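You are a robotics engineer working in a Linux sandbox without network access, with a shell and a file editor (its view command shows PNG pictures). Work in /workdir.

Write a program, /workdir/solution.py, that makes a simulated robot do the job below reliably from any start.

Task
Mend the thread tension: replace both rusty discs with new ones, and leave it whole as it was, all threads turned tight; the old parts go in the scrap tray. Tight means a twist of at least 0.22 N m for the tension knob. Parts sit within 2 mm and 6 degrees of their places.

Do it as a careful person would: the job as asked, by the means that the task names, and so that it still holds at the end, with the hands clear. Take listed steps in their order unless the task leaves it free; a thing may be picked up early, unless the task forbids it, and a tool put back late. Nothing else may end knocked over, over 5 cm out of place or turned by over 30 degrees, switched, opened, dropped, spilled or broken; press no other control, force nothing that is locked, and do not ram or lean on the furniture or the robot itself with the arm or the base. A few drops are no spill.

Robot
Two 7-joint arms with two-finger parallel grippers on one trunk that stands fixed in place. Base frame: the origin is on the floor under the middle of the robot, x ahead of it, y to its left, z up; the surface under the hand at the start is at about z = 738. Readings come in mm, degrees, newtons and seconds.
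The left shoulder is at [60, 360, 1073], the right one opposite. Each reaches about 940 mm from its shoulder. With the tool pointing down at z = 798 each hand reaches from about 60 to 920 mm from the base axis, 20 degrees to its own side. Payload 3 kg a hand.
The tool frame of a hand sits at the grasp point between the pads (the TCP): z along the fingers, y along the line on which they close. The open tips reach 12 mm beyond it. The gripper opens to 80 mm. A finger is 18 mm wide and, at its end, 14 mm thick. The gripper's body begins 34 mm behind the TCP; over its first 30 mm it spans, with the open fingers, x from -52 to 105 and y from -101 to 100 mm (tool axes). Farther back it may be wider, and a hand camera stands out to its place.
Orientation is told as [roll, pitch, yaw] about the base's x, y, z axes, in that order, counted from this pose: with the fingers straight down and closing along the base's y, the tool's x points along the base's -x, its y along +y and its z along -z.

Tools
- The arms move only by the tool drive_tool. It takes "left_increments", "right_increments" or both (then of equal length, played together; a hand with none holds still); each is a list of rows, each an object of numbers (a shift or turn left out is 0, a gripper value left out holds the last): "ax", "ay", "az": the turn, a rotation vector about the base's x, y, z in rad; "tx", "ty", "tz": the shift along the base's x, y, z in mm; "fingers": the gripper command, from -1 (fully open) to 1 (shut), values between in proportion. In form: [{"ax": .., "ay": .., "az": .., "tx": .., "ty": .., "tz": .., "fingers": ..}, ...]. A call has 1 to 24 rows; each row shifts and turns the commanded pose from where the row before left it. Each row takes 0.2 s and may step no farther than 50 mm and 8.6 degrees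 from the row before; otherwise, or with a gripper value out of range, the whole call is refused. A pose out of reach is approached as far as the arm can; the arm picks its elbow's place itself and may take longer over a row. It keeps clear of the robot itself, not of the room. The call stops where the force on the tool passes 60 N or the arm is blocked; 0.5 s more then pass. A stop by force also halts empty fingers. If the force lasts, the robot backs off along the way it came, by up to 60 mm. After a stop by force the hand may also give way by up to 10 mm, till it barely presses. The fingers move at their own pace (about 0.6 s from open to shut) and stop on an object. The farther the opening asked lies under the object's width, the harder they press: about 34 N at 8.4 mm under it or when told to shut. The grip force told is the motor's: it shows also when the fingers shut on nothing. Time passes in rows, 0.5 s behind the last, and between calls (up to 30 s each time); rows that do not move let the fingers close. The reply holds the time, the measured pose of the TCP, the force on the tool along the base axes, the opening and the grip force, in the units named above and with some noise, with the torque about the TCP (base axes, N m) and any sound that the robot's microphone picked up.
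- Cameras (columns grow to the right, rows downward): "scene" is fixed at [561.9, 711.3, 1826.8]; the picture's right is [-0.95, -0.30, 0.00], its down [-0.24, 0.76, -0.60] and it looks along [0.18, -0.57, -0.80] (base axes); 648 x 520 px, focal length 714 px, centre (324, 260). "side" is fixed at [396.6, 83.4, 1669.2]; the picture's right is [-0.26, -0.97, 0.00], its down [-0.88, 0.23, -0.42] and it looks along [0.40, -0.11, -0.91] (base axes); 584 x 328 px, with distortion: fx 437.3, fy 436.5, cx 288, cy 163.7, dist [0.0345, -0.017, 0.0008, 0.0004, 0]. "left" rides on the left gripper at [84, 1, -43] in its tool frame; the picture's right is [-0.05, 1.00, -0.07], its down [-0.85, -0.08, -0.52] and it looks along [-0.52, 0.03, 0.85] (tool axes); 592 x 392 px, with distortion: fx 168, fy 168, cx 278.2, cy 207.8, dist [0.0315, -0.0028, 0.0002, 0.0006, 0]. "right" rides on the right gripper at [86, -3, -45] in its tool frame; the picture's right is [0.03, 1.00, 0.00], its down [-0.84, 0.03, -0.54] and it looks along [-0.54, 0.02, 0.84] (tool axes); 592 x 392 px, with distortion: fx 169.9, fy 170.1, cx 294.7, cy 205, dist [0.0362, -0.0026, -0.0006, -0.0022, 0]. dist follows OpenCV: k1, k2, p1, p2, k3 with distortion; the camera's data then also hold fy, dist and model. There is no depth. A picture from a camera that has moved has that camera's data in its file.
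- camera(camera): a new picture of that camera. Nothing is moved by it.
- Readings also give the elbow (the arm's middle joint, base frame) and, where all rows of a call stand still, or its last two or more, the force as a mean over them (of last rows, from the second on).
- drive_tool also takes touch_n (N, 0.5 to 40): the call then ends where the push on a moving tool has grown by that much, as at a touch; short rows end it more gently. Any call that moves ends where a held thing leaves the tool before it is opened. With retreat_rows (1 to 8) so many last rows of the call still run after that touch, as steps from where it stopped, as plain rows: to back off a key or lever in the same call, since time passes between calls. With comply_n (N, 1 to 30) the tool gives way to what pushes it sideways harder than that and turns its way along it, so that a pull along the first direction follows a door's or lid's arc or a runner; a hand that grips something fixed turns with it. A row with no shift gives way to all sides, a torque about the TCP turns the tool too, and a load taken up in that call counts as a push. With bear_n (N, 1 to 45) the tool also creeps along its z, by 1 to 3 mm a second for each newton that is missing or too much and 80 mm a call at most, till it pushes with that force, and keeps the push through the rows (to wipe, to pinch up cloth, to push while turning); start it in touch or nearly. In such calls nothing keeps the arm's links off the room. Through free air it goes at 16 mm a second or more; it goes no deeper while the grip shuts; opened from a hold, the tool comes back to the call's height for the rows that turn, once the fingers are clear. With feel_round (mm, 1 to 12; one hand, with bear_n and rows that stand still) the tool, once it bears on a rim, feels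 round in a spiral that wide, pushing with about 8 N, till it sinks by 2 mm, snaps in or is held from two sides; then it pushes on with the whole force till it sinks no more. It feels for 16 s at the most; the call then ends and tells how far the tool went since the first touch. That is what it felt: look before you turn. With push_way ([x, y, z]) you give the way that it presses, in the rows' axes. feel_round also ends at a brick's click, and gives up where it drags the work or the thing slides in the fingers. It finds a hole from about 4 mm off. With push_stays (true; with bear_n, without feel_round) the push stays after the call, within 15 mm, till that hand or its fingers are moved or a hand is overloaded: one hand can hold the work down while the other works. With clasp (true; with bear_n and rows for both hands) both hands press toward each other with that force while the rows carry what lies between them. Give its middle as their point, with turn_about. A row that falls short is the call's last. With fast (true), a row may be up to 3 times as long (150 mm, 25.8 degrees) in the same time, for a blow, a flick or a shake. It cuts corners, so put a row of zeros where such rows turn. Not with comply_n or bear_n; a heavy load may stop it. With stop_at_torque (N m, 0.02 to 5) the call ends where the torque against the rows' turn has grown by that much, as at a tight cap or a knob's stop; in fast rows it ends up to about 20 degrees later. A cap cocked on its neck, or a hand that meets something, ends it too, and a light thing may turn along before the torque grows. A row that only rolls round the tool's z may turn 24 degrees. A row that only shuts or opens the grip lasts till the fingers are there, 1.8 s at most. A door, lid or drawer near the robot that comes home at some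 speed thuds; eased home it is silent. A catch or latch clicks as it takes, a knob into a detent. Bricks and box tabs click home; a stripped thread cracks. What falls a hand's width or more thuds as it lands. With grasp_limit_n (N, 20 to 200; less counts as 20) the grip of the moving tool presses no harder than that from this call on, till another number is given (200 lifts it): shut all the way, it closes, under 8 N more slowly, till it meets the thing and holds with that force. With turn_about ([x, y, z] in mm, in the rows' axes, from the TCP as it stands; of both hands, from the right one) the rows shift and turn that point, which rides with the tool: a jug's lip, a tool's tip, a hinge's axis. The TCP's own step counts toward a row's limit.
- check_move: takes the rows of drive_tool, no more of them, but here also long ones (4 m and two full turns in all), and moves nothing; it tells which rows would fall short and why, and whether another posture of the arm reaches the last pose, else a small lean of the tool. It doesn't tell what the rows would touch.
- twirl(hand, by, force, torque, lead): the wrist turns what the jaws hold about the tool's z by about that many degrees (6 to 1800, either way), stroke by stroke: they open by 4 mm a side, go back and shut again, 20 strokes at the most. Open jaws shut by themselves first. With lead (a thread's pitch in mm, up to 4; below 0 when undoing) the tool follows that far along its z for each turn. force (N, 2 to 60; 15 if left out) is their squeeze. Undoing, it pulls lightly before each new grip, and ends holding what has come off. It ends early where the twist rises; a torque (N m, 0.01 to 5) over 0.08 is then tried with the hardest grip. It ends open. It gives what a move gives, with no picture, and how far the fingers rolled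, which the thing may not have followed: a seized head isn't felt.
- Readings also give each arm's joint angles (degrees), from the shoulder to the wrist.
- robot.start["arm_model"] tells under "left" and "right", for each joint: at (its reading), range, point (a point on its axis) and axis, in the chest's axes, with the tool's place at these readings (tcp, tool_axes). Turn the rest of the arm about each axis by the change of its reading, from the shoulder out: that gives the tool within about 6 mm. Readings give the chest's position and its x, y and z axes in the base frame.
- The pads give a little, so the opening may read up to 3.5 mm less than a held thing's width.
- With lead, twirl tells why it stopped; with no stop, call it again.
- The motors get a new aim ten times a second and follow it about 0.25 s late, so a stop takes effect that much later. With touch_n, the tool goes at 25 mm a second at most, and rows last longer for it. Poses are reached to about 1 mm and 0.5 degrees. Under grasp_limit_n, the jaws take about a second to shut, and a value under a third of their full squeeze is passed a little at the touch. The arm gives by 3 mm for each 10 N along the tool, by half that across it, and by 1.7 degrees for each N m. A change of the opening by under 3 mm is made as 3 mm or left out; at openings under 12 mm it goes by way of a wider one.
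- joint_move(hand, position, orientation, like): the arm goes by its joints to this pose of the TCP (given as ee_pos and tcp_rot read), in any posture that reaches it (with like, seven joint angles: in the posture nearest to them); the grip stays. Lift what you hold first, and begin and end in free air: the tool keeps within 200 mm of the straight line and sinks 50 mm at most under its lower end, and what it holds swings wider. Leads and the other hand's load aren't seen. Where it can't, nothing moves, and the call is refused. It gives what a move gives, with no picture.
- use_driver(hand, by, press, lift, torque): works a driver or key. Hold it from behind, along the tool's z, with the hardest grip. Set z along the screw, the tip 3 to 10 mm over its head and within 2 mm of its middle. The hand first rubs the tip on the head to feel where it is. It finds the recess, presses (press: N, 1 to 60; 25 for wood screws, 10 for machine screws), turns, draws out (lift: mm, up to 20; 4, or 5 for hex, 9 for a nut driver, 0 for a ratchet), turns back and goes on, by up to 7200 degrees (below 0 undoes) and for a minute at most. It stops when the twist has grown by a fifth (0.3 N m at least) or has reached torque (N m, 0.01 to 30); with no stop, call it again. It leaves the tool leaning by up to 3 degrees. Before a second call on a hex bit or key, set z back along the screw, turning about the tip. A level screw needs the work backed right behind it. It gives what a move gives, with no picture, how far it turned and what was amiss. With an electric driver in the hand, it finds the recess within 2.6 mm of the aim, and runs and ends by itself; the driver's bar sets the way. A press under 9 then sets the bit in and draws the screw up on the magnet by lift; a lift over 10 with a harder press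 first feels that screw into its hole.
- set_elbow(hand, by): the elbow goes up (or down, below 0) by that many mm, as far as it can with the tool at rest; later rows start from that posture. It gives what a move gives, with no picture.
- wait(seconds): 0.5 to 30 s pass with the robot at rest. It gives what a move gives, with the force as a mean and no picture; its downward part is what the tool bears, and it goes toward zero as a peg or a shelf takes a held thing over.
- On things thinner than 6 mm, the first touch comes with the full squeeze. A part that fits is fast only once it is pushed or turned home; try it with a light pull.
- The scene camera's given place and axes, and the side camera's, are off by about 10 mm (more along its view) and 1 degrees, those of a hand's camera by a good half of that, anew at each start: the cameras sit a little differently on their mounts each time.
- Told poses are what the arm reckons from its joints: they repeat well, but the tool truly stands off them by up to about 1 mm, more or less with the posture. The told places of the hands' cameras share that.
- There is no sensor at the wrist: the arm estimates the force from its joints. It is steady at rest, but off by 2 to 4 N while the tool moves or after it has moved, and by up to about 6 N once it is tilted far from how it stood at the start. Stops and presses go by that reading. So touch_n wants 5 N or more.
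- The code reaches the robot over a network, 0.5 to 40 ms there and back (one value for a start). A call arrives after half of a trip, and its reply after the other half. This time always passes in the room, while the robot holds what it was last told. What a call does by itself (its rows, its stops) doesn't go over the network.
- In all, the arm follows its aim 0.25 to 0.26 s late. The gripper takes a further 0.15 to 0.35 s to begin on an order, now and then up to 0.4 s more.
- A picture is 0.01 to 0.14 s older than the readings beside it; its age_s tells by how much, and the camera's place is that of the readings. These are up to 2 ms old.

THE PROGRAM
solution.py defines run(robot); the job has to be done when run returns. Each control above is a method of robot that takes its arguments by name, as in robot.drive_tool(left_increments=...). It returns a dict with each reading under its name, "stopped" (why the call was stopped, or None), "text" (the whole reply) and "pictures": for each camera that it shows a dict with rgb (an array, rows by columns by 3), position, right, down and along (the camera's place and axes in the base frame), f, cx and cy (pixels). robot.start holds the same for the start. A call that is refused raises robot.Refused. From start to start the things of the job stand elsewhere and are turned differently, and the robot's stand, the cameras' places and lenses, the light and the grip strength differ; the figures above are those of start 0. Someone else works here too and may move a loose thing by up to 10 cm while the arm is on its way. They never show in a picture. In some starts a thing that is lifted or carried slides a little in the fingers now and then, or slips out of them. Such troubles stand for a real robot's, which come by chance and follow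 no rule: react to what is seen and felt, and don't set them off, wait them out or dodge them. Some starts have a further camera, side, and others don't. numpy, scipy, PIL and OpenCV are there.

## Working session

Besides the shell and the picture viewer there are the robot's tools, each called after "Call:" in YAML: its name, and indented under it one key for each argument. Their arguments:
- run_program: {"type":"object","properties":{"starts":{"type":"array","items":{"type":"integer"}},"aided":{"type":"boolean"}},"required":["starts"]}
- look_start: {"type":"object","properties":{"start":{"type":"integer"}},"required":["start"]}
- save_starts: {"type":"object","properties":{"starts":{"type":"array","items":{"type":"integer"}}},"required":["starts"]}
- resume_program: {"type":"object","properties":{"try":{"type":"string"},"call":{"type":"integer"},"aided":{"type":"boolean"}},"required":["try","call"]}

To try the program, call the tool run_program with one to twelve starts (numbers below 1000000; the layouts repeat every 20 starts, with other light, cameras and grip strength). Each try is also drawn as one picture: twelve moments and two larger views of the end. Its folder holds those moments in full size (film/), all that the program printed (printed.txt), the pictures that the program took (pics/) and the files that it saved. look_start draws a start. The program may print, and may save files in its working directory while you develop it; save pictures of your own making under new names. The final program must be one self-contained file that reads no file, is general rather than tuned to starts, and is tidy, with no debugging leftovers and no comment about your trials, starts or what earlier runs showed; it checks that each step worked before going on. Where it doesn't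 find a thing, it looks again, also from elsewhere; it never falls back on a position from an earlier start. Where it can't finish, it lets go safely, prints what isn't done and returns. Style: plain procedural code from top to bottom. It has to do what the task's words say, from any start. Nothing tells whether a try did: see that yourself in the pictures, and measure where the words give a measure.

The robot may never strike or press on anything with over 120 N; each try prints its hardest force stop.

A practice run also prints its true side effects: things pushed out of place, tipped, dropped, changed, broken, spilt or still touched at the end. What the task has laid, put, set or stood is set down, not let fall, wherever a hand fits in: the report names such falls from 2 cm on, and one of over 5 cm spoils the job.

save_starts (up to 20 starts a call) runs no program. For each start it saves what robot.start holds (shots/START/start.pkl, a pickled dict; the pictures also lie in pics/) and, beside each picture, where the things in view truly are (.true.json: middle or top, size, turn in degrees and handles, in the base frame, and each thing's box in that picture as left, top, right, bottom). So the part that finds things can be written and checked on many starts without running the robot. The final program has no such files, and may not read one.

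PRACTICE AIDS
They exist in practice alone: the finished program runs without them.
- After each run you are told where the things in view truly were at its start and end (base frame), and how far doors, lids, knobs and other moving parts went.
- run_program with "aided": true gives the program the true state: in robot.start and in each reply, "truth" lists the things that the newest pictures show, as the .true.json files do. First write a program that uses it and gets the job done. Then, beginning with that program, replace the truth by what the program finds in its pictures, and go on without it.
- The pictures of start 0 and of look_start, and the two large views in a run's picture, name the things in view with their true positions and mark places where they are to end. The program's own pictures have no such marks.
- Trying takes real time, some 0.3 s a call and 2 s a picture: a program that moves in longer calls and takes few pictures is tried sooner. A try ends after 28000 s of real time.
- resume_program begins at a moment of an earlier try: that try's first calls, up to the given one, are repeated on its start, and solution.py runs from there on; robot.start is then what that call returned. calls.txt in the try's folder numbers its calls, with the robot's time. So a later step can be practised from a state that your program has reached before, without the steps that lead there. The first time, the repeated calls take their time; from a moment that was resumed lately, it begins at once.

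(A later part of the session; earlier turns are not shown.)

View /tmp/a.png

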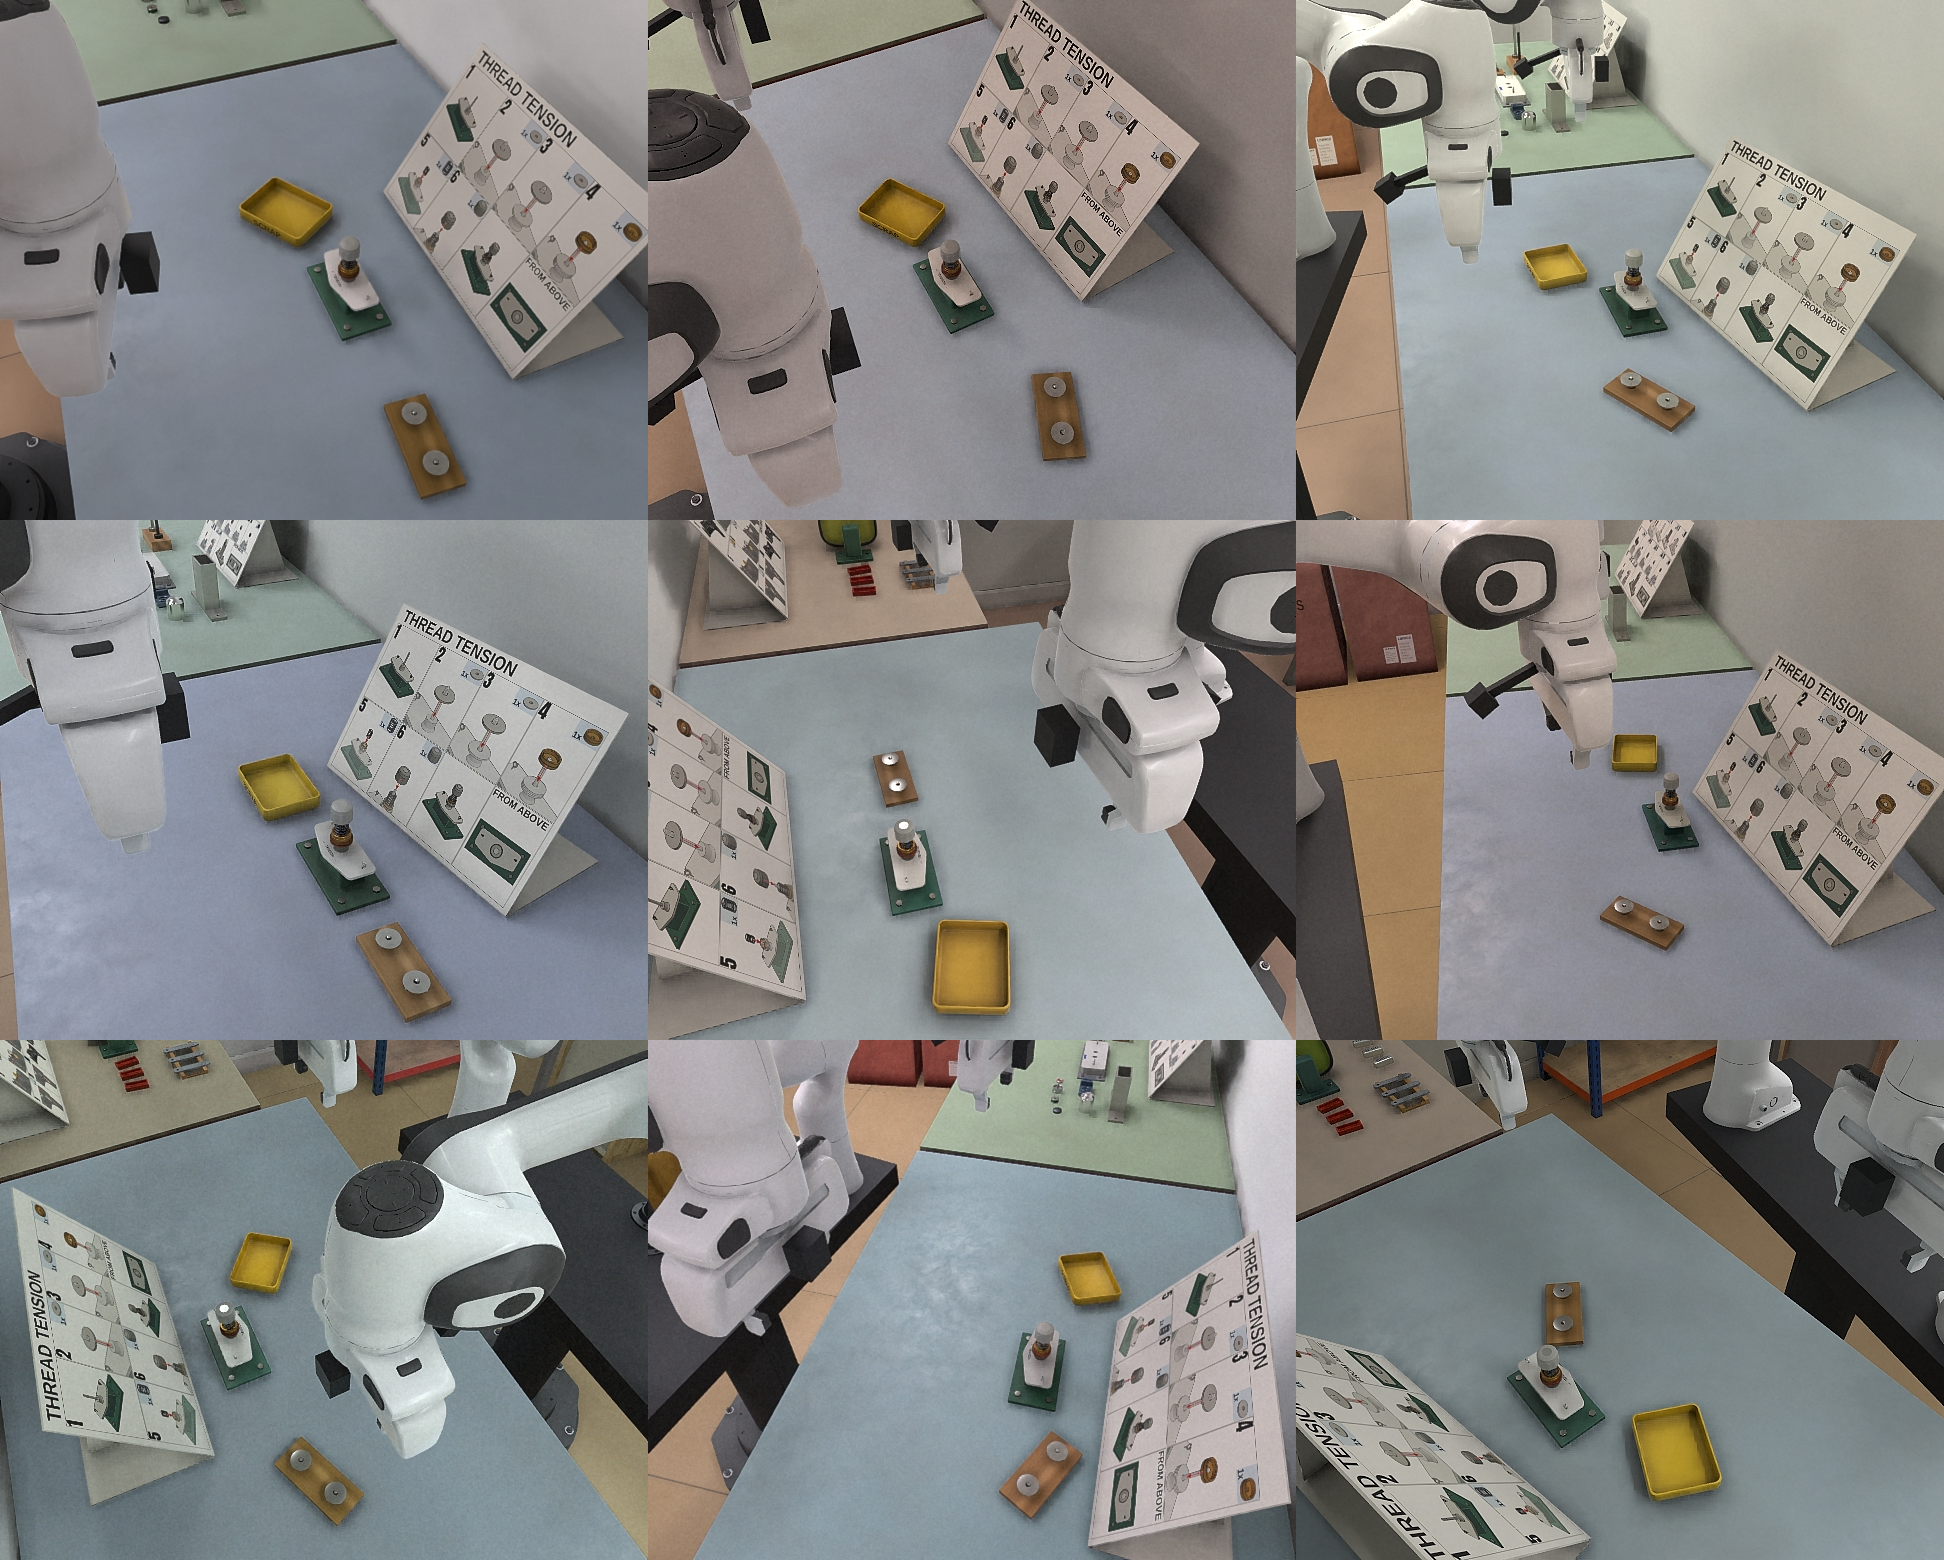

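View /tmp/b.png

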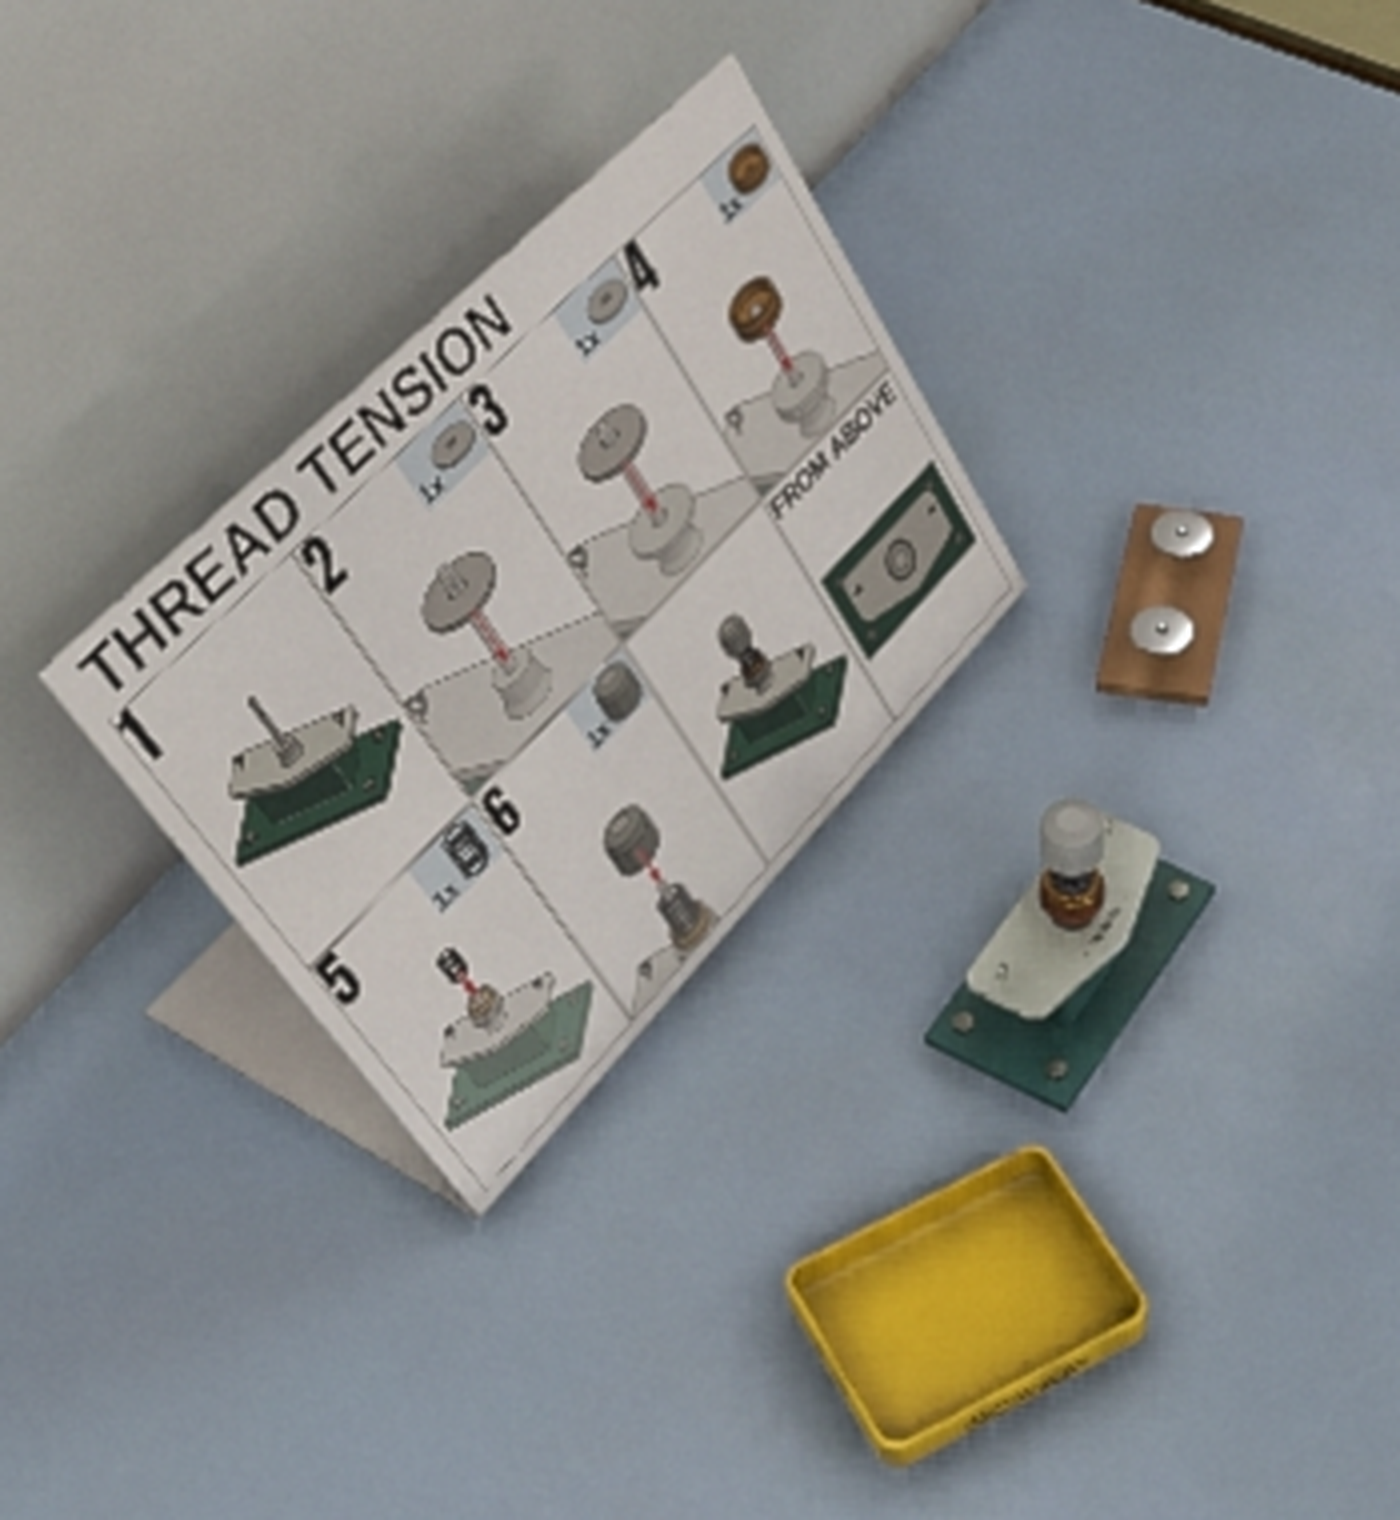

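```bash
cd /workdir; cat > lib0.py <<'E'
import numpy as np, cv2, pickle
from scipy.spatial.transform import Rotation as Rot
R0=np.diag([-1.,1,-1])
S={}
def upd(r):
    S.update({k:v for k,v in r.items()}); return r
def ori(yaw=0,pitch=0,roll=0):
    return Rot.from_euler('xyz',[roll,pitch,yaw],degrees=True).as_matrix()@R0
def pose(h):
    r=S[h+'_tcp_rot']
    return np.array(S[h+'_ee_pos'],float),ori(r[2],r[1],r[0])
def show(tag,h):
    print(tag,'t',S['time'],S[h+'_ee_pos'],S[h+'_tcp_rot'],'F',S[h+'_force'],'T',S[h+'_torque'],'gap',S[h+'_finger_gap'],S[h+'_finger_force'],'stop',S['stopped'])
def move(robot,h,p,R=None,step=40,gap=None,**kw):
    p0,Ra=pose(h)
    if R is None: R=Ra
    d=np.array(p,float)-p0; w=Rot.from_matrix(R@Ra.T).as_rotvec()
    n=int(max(1,np.ceil(np.linalg.norm(d)/step),np.ceil(np.degrees(np.linalg.norm(w))/8)))
    row=dict(zip(['tx','ty','tz','ax','ay','az'],map(float,np.r_[d,w]/n)))
    if gap is not None: row['fingers']=1-gap/40
    while n>0:
        k=min(n,24); n-=k
        r=upd(robot.drive_tool(**{h+'_increments':[row]*k},**kw))
        if r['stopped']: break
    return r
def grip(robot,h,gap,**kw):
    return upd(robot.drive_tool(**{h+'_increments':[{'fingers':1-gap/40},{},{},{}]},**kw))
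def tr(name):
    return [t for t in T if t['name']==name and 'centre' in t]
LOG=[]
def snap(robot,h,tag):
    r=upd(robot.camera(camera=h))
    LOG.append((tag,h,{k:v for k,v in S.items()}))
    pickle.dump(LOG,open('log.pkl','wb'))
    return r
E
cat lib0.py > solution.py; cat >> solution.py <<'E'
def run(robot):
    global T
    upd(robot.start); T=robot.start['truth']; print(T)
    h='right'
    k=np.array(tr('tension knob')[0]['centre'])
    r=move(robot,h,k+[0,0,80],ori(0)); print(r['text'],list(r),list(r['pictures']))
    r=snap(robot,h,'a'); print(r['text'],list(r))
    move(robot,h,k+[0,0,30],ori(0)); snap(robot,h,'b'); show('b',h)
    move(robot,h,k+[0,0,0],ori(0)); snap(robot,h,'c'); show('c',h)
    move(robot,h,k+[0,0,5],ori(0)); 
    r=upd(robot.twirl(hand=h,by=360,force=30,lead=-1)); print(r['text']); snap(robot,h,'d')
    r=upd(robot.twirl(hand=h,by=-720,force=30,lead=-1)); print(r['text']); snap(robot,h,'e'); print(S.get('truth'))
    r=upd(robot.twirl(hand=h,by=-1800,force=30,lead=-1)); print(r['text']); snap(robot,h,'f'); print(S.get('truth'))
    p,R=pose(h)
    move(robot,h,p+[0,0,40]); snap(robot,h,'g');  show('g',h); print(S.get('truth'))
E
```

```text
(no output)
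```

Call:
run_program:
  starts: [0]
  aided: true

```text
start 0: the program ran to its end; ended at 162 s after 15 calls; force stops 1, the hardest at 70 N; side effects: tension knob is still touched; picture: runs/002_start0/film.png
truly, at the start (base frame, mm): tension disc middle [782.0, -177.0, 759.0], turned -93.0 degrees; tension disc middle [790.0, -243.0, 759.0], turned 113.0 degrees; spring cup middle [770.0, 15.0, 806.0], turned -103.0 degrees; tension spring middle [770.0, 15.0, 818.0], turned -103.0 degrees; tension knob middle [770.0, 15.0, 841.0], turned 68.0 degrees; rusty disc middle [770.0, 15.0, 796.0], turned -103.0 degrees; rusty disc middle [770.0, 15.0, 800.0], turned -103.0 degrees; scrap tray top [761.0, 198.0, 742.0], turned -133.0 degrees; peg board middle [786.0, -210.0, 751.0], turned -83.0 degrees; scrap tray middle [761.0, 198.0, 750.0], turned -133.0 degrees
truly, at the end (base frame, mm): tension disc middle [782.0, -177.0, 759.0], turned -93.0 degrees; tension disc middle [790.0, -243.0, 759.0], turned 113.0 degrees; spring cup middle [770.0, 15.0, 806.0], turned -103.0 degrees; tension spring middle [770.0, 15.0, 818.0], turned -103.0 degrees; tension knob middle [770.0, 15.0, 842.0], turned 146.0 degrees; rusty disc middle [770.0, 15.0, 796.0], turned -103.0 degrees; rusty disc middle [770.0, 15.0, 800.0], turned -103.0 degrees; scrap tray top [761.0, 198.0, 742.0], turned -133.0 degrees; scrap tray middle [761.0, 198.0, 750.0], turned -133.0 degrees; leaflet middle [1013.0, -18.0, 874.0], turned -106.0 degrees; peg board middle [786.0, -210.0, 751.0], turned -83.0 degrees
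size': [29.0, 29.0, 22.0], 'yaw': 143.0, 'tilt': 0, 'foot_top_z': [832.0, 853.0]}, {'name': 'rusty disc', 'centre': [770.0, 15.0, 796.0], 'size': [30.0, 30.0, 4.0], 'yaw': -103.0, 'tilt': 0, 'foot_top_z': [794.0, 798.0]}, {'name': 'rusty disc', 'centre': [770.0, 15.0, 800.0], 'size': [30.0, 30.0, 4.0], 'yaw': -103.0, 'tilt': 0, 'foot_top_z': [798.0, 802.0]}, {'name': 'scrap tray', 'top': [761.0, 198.0, 742.0], 'size': [122.0, 91.0], 'yaw': -133.0}, {'name': 'scrap tray', 'centre': [761.0, 198.0, 750.0], 'size': [128.0, 97.0, 23.0], 'yaw': -133.0, 'tilt': 0, 'foot_top_z': [738.0, 761.0]}, {'name': 'leaflet', 'centre': [1013.0, -18.0, 874.0], 'size': [432.0, 198.0, 273.0], 'yaw': -106.0, 'tilt': 0, 'foot_top_z': [738.0, 1011.0]}, {'name': 'peg board', 'centre': [786.0, -210.0, 751.0], 'size': [122.0, 56.0, 26.0], 'yaw': -83.0, 'tilt': 0, 'foot_top_z': [738.0, 764.0]}]
g t 161.7 [769.8, 15.0, 855.7] [-1.3, -0.2, -49.2] F [2.4, 2.3, -0.6] T [0.0, -0.21, -0.04] gap 27.4 28.4 stop None
[{'name': 'tension disc', 'centre': [782.0, -177.0, 759.0], 'size': [30.0, 30.0, 4.0], 'yaw': -93.0, 'tilt': 0, 'foot_top_z': [757.0, 761.0]}, {'name': 'tension disc', 'centre': [790.0, -243.0, 759.0], 'size': [30.0, 30.0, 4.0], 'yaw': 113.0, 'tilt': 0, 'foot_top_z': [757.0, 761.0]}, {'name': 'spring cup', 'centre': [770.0, 15.0, 806.0], 'size': [25.0, 25.0, 8.0], 'yaw': -103.0, 'tilt': 0, 'foot_top_z': [802.0, 810.0]}, {'name': 'tension spring', 'centre': [770.0, 15.0, 818.0], 'size': [19.0, 19.0, 24.0], 'yaw': -103.0, 'tilt': 0, 'foot_top_z': [806.0, 830.0]}, {'name': 'tension knob', 'centre': [770.0, 15.0, 842.0], 'size': [29.0, 29.0, 22.0], 'yaw': 146.0, 'tilt': 0, 'foot_top_z': [832.0, 853.0]}, {'name': 'rusty disc', 'centre': [770.0, 15.0, 796.0], 'size': [30.0, 30.0, 4.0], 'yaw': -103.0,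 'tilt': 0, 'foot_top_z': [794.0, 798.0]}, {'name': 'rusty disc', 'centre': [770.0, 15.0, 800.0], 'size': [30.0, 30.0, 4.0], 'yaw': -103.0, 'tilt': 0, 'foot_top_z': [798.0, 802.0]}, {'name': 'scrap tray', 'top': [761.0, 198.0, 742.0], 'size': [122.0, 91.0], 'yaw': -133.0}, {'name': 'scrap tray', 'centre': [761.0, 198.0, 750.0], 'size': [128.0, 97.0, 23.0], 'yaw': -133.0, 'tilt': 0, 'foot_top_z': [738.0, 761.0]}, {'name': 'leaflet', 'centre': [1013.0, -18.0, 874.0], 'size': [432.0, 198.0, 273.0], 'yaw': -106.0, 'tilt': 0, 'foot_top_z': [738.0, 1011.0]}, {'name': 'peg board', 'centre': [786.0, -210.0, 751.0], 'size': [122.0, 56.0, 26.0], 'yaw': -83.0, 'tilt': 0, 'foot_top_z': [738.0, 764.0]}]
```

```bash
cd /workdir/runs/002_start0; ls . pics film; grep -v "^\[{" printed.txt | grep -v "^left\|^chest" | cut -c1-500; cat calls.txt | cut -c1-200
```

```text
.:
calls.txt
film
film.png
log.pkl
pics
printed.txt
solution.py

film:
00_0s.png
01_0s.png
02_5s.png
03_5s.png
04_41s.png
05_41s.png
06_112s.png
07_112s.png
08_161s.png
09_161s.png
10_162s.png
11_162s.png

pics:
000_left.json
000_left.png
000_right.json
000_right.png
000_scene.json
000_scene.png
000_side.json
000_side.png
002_right.json
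002_right.png
004_right.json
004_right.png
006_right.json
006_right.png
011_right.json
011_right.png
014_right.json
014_right.png
017_right.json
017_right.png
019_right.json
019_right.png
time: 2.5
right_ee_pos: [770.2, 15.0, 921.9]
right_tcp_rot: [0.0, -0.1, 0.0]
right_force: [-1.3, -0.2, 0.3]
right_torque: [0.04, -0.17, -0.1]
right_finger_gap: 80.0
right_finger_force: 0.0
right_joint angles: [25.2, 66.2, 7.3, 35.7, -6.9, 78.3, 29.6]
right_elbow: [347.0, -212.7, 1126.1]
right joints allow a turn about the tool's z of: [90.0, -240.0]
taken ['stopped', 'text', 'taken', 'truth', 'pictures']
b t 3.5 [769.7, 14.5, 869.8] [0.0, 0.0, 0.0] F [-0.5, 0.1, 1.1] T [0.08, -0.11, -0.05] gap 80.0 0.0 stop None
c t 4.3 [770.8, 15.2, 841.6] [0.0, 0.0, 0.0] F [-0.9, 0.2, 0.4] T [0.03, -0.19, 0.04] gap 80.0 0.1 stop None
time: 40.9
right_ee_pos: [771.2, 13.9, 846.0]
right_tcp_rot: [-0.1, 0.6, 14.6]
right_force: [0.0, 0.4, -0.4]
right_mean force: [-0.05, 0.44, -0.42]
right_torque: [-0.03, -0.08, -0.02]
right_finger_gap: 44.3
right_finger_force: 0.0
right_joint angles: [25.7, 73.2, 5.8, 33.7, -5.7, 73.9, 14.4]
right_elbow: [350.1, -211.0, 1085.9]
fingers rolled: 204.0
strokes: 4
stopped: it turns too hard, or the strokes slip, at about 0.70 N m
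time: 112.2
right_ee_pos: [771.1, 13.6, 846.4]
right_tcp_rot: [-0.9, 0.2, -28.8]
right_force: [-0.9, 1.4, 0.0]
right_mean force: [-1.29, 1.07, -0.35]
right_torque: [-0.14, -0.05, -0.04]
right_finger_gap: 43.7
right_finger_force: 0.1
right_joint angles: [27.9, 73.8, -0.3, 32.3, -0.1, 74.7, 56.7]
right_elbow: [349.1, -208.0, 1082.1]
fingers rolled: -395.0
strokes: 8
time: 160.8
right_ee_pos: [770.7, 14.0, 846.7]
right_tcp_rot: [-1.0, -0.2, -49.3]
right_force: [1.6, 1.7, 1.3]
right_torque: [0.0, -0.16, -0.04]
right_finger_gap: 27.7
right_finger_force: 29.5
right_joint angles: [28.6, 73.9, -2.3, 32.1, 1.8, 75.0, 76.8]
right_elbow: [348.0, -207.0, 1081.0]
fingers rolled: -289.0
strokes: 7
stopped: the arm has no room for the strokes
g t 161.7 [769.8, 15.0, 855.7] [-1.3, -0.2, -49.2] F [2.4, 2.3, -0.6] T [0.0, -0.21, -0.04] gap 27.4 28.4 stop None
1 2.5 s drive_tool
2 2.5 s camera
3 3.5 s drive_tool
4 3.5 s camera
5 4.3 s drive_tool
6 4.3 s camera
7 5.0 s drive_tool
8 40.9 s twirl
9 41.0 s camera
10 112.2 s twirl
11 112.2 s camera
12 160.8 s twirl
13 160.8 s camera
14 161.7 s drive_tool
15 161.7 s camera
```

View /workdir/runs/002_start0/film.png

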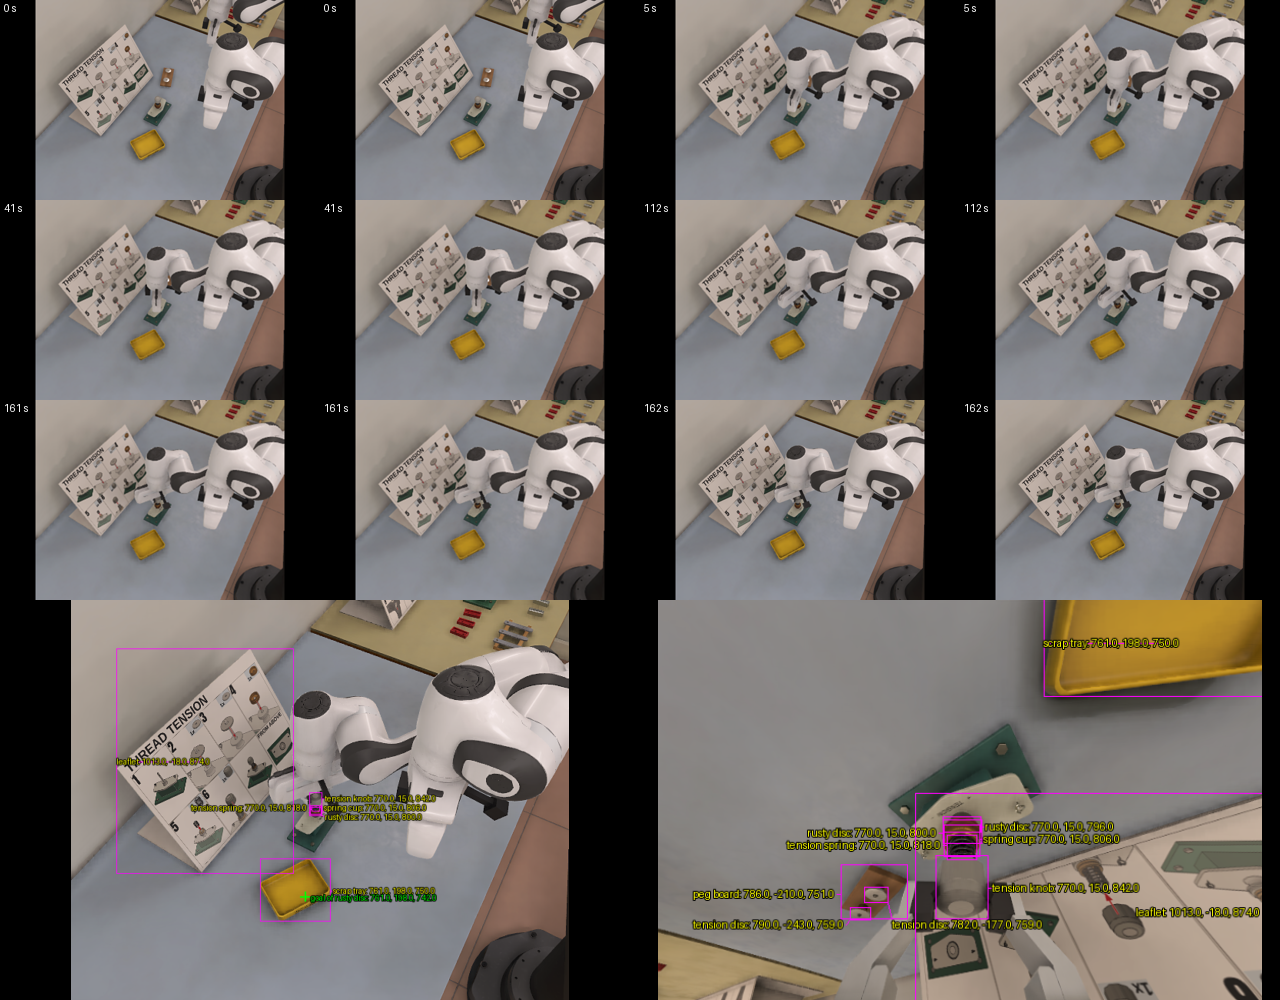

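```bash
cd /workdir; cat > mont.py <<'E'
import sys
from PIL import Image, ImageDraw
# mont.py out cols scale x0,y0,x1,y1 files...
out,cols,sc,box=sys.argv[1:5]; fs=sys.argv[5:]; cols=int(cols); sc=float(sc)
ims=[]
for f in fs:
    im=Image.open(f).convert('RGB')
    if box!='-': im=im.crop(tuple(map(int,box.split(','))))
    im=im.resize((int(im.width*sc),int(im.height*sc)),Image.BICUBIC)
    ImageDraw.Draw(im).text((3,3),'/'.join(f.split('/')[-3:]),fill=(255,255,0))
    ims.append(im)
w=max(i.width for i in ims);h=max(i.height for i in ims)
W=Image.new('RGB',(w*cols,h*((len(ims)+cols-1)//cols)))
for i,im in enumerate(ims): W.paste(im,(i%cols*w,i//cols*h))
W.save(out)
E
python3 mont.py /tmp/a.png 2 3.5 170,50,430,290 runs/002_start0/pics/0{02,04,06,19}_right.png
```

```text
(no output)
```

View /tmp/a.png

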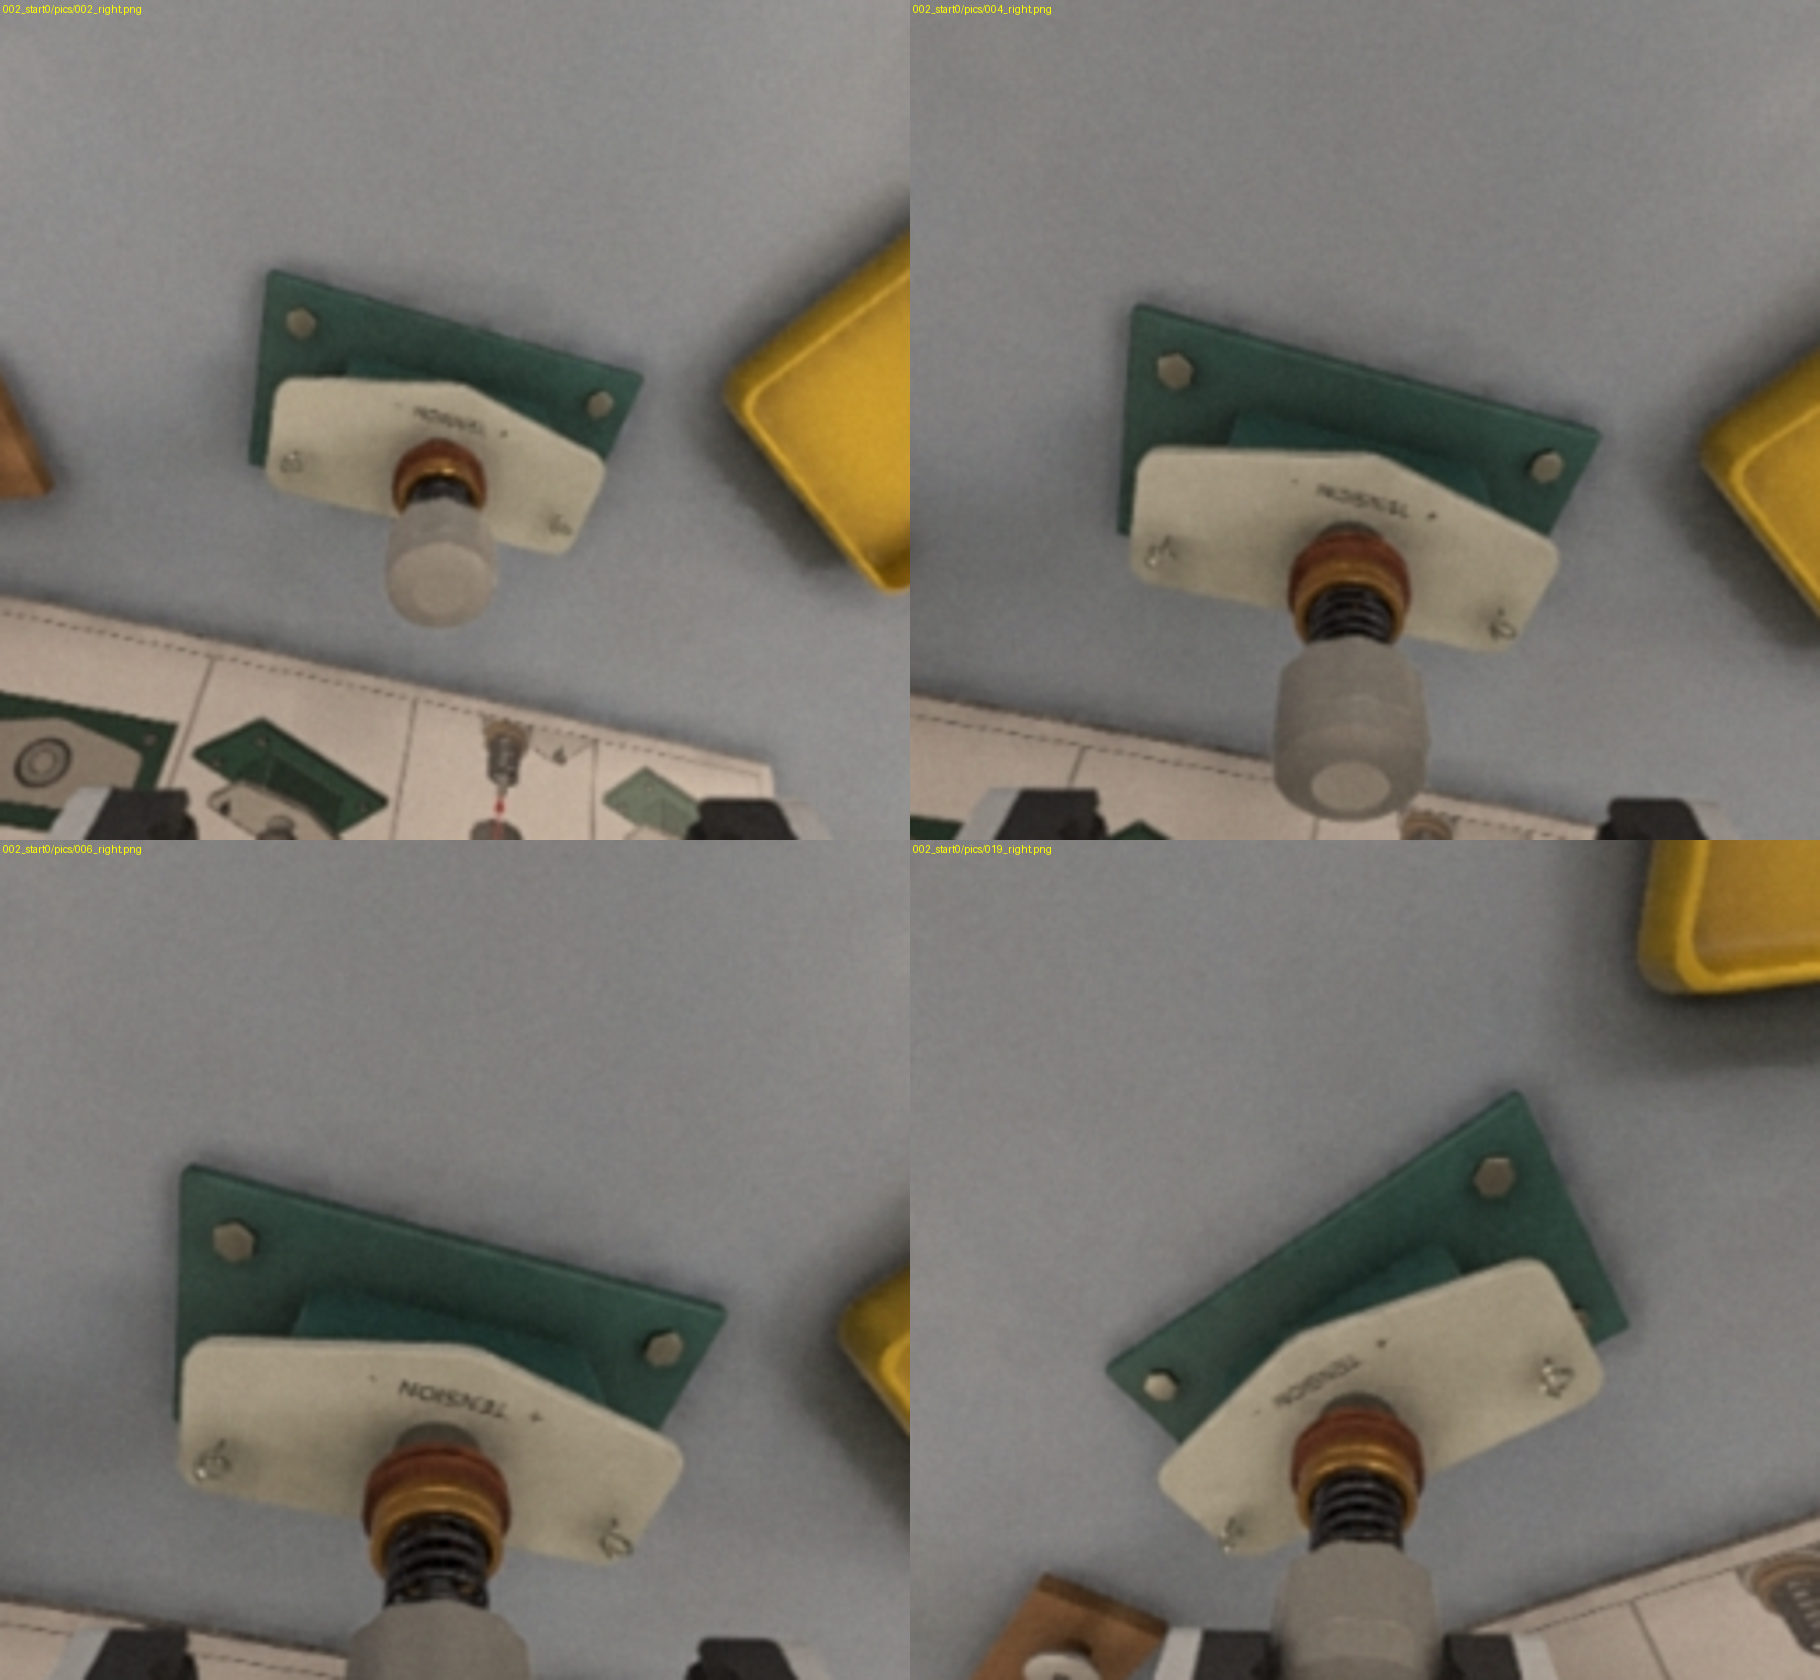

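```bash
cd /workdir; cat >> lib0.py <<'E'
def tru(robot,h,*names):
    r=snap(robot,h,'t')
    for t in r['truth']:
        if t['name'] in names: print('    TRUE',t['name'],t['centre'],t['yaw'],t['tilt'],t['foot_top_z'])
def rows(robot,h,rr,**kw):
    r=upd(robot.drive_tool(**{h+'_increments':rr},**kw))
    ex=[l for l in r['text'].split('\n') if not l.startswith(('left_','right_','time','chest'))]
    if ex: print('    ',ex)
    return r
E
cat lib0.py > solution.py; cat >> solution.py <<'E'
def run(robot):
    global T
    upd(robot.start); T=robot.start['truth']
    h='right'
    k=np.array(tr('tension knob')[0]['centre'])
    move(robot,h,k+[0,0,80],ori(-60),gap=50)
    move(robot,h,k+[0,0,5],ori(-60))
    move(robot,h,k+[0,0,5],ori(-60)); show('at',h)
    for i in range(14):
        grip(robot,h,0); show('grip',h)
        rows(robot,h,[{'az':np.radians(20),'tz':0.5/9}]*9+[{}]*2); show('turned',h)
        rows(robot,h,[{'tz':1.0}]*2+[{}]*2); show('pull',h)
        f=S[h+'_force'][2]
        tru(robot,h,'tension knob','tension spring')
        if i>3 and abs(f)<1.5: break
        rows(robot,h,[{'tz':-2.0}]);
        grip(robot,h,44); show('open',h)
        rows(robot,h,[{'az':np.radians(-20)}]*9); show('back',h)
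    p,R=pose(h)
    move(robot,h,p+[0,0,40],touch_n=8); show('g',h);  tru(robot,h,'tension knob')
E
```

```text
(no output)
```

Call:
run_program:
  starts: [0]
  aided: true

```text
start 0: the program ran to its end; ended at 110 s after 72 calls; force stops 0; side effects: tension knob is still touched; picture: runs/003_start0/film.png
truly, at the start (base frame, mm): tension disc middle [782.0, -177.0, 759.0], turned -93.0 degrees; tension disc middle [790.0, -243.0, 759.0], turned 113.0 degrees; spring cup middle [770.0, 15.0, 806.0], turned -103.0 degrees; tension spring middle [770.0, 15.0, 818.0], turned -103.0 degrees; tension knob middle [770.0, 15.0, 841.0], turned 68.0 degrees; rusty disc middle [770.0, 15.0, 796.0], turned -103.0 degrees; rusty disc middle [770.0, 15.0, 800.0], turned -103.0 degrees; scrap tray top [761.0, 198.0, 742.0], turned -133.0 degrees; peg board middle [786.0, -210.0, 751.0], turned -83.0 degrees; scrap tray middle [761.0, 198.0, 750.0], turned -133.0 degrees
truly, at the end (base frame, mm): tension disc middle [782.0, -177.0, 759.0], turned -93.0 degrees; tension disc middle [790.0, -243.0, 759.0], turned 113.0 degrees; spring cup middle [770.0, 15.0, 806.0], turned -103.0 degrees; tension spring middle [770.0, 15.0, 818.0], turned -103.0 degrees; tension knob middle [770.0, 15.0, 846.0], turned 75.0 degrees; rusty disc middle [770.0, 15.0, 796.0], turned -103.0 degrees; rusty disc middle [770.0, 15.0, 800.0], turned -103.0 degrees; scrap tray top [761.0, 198.0, 742.0], turned -133.0 degrees; scrap tray middle [761.0, 198.0, 750.0], turned -133.0 degrees; leaflet middle [1013.0, -18.0, 874.0], turned -106.0 degrees; peg board middle [786.0, -210.0, 751.0], turned -83.0 degrees
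770.0, 15.0, 818.0] -103.0 0 [806.0, 830.0]
    TRUE tension knob [770.0, 15.0, 845.0] 75.0 0 [834.0, 856.0]
     ["right joints allow a turn about the tool's z of: [210.0, -120.0]"]
open t 89.6 [771.2, 12.4, 851.8] [0.1, 0.3, 119.8] F [-1.3, 0.7, -0.7] T [0.01, -0.07, -0.09] gap 43.5 0.0 stop None
     ["right joints allow a turn about the tool's z of: [30.0, -300.0]"]
back t 91.9 [770.5, 14.8, 853.5] [0.2, 0.1, -60.6] F [0.1, 1.1, -0.6] T [-0.01, -0.05, -0.13] gap 43.5 0.1 stop None
grip t 93.6 [770.1, 14.5, 853.1] [0.1, 0.1, -60.2] F [-1.3, 0.4, 0.0] T [0.06, -0.07, -0.06] gap 27.6 33.1 stop None
     ["right joints allow a turn about the tool's z of: [210.0, -120.0]"]
turned t 96.3 [770.8, 13.1, 853.5] [0.2, 0.3, 120.0] F [-2.1, -4.1, 0.7] T [-0.03, -0.09, -0.05] gap 27.6 33.8 stop None
     ["right joints allow a turn about the tool's z of: [210.0, -120.0]"]
pull t 97.6 [770.8, 13.1, 853.5] [0.2, 0.3, 120.0] F [-1.1, -3.1, -2.3] T [-0.03, -0.14, -0.05] gap 27.6 33.3 stop None
    TRUE tension spring [770.0, 15.0, 818.0] -103.0 0 [806.0, 830.0]
    TRUE tension knob [770.0, 15.0, 846.0] -105.0 0 [835.0, 856.0]
     ["right joints allow a turn about the tool's z of: [210.0, -120.0]"]
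open t 100.5 [770.8, 13.1, 853.5] [0.2, 0.3, 120.3] F [-0.6, 0.3, -0.1] T [0.09, -0.09, -0.07] gap 43.5 0.0 stop None
     ["right joints allow a turn about the tool's z of: [30.0, -300.0]"]
back t 102.8 [770.1, 15.6, 853.7] [0.3, -0.1, -60.9] F [-1.1, -0.4, -1.3] T [0.03, -0.16, 0.04] gap 43.5 0.0 stop None
grip t 104.5 [769.6, 15.1, 853.4] [0.2, -0.1, -60.4] F [-0.6, 0.3, 0.4] T [-0.09, -0.07, -0.05] gap 27.6 34.5 stop None
     ["right joints allow a turn about the tool's z of: [210.0, -120.0]"]
turned t 107.2 [771.2, 12.6, 853.6] [0.1, 0.3, 119.7] F [-2.2, -5.6, 0.0] T [-0.07, -0.29, -0.05] gap 27.6 34.4 stop None
     ["right joints allow a turn about the tool's z of: [210.0, -120.0]"]
pull t 108.5 [771.2, 12.7, 853.6] [0.1, 0.2, 119.7] F [-3.6, -6.1, -1.1] T [-0.02, -0.32, -0.05] gap 27.6 34.8 stop None
    TRUE tension spring [770.0, 15.0, 818.0] -103.0 0 [806.0, 830.0]
    TRUE tension knob [770.0, 15.0, 846.0] 75.0 0 [835.0, 857.0]
g t 109.5 [771.2, 12.7, 853.6] [0.1, 0.2, 119.8] F [-1.7, -1.9, -0.2] T [0.02, -0.25, -0.03] gap 27.6 34.6 stop stopped in row 1 (right hand): the force on the tool changed by as much as was asked; the commanded pose now lies on the row's line, as far along as the tool got
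    TRUE tension knob [770.0, 15.0, 846.0] 75.0 0 [835.0, 857.0]
```

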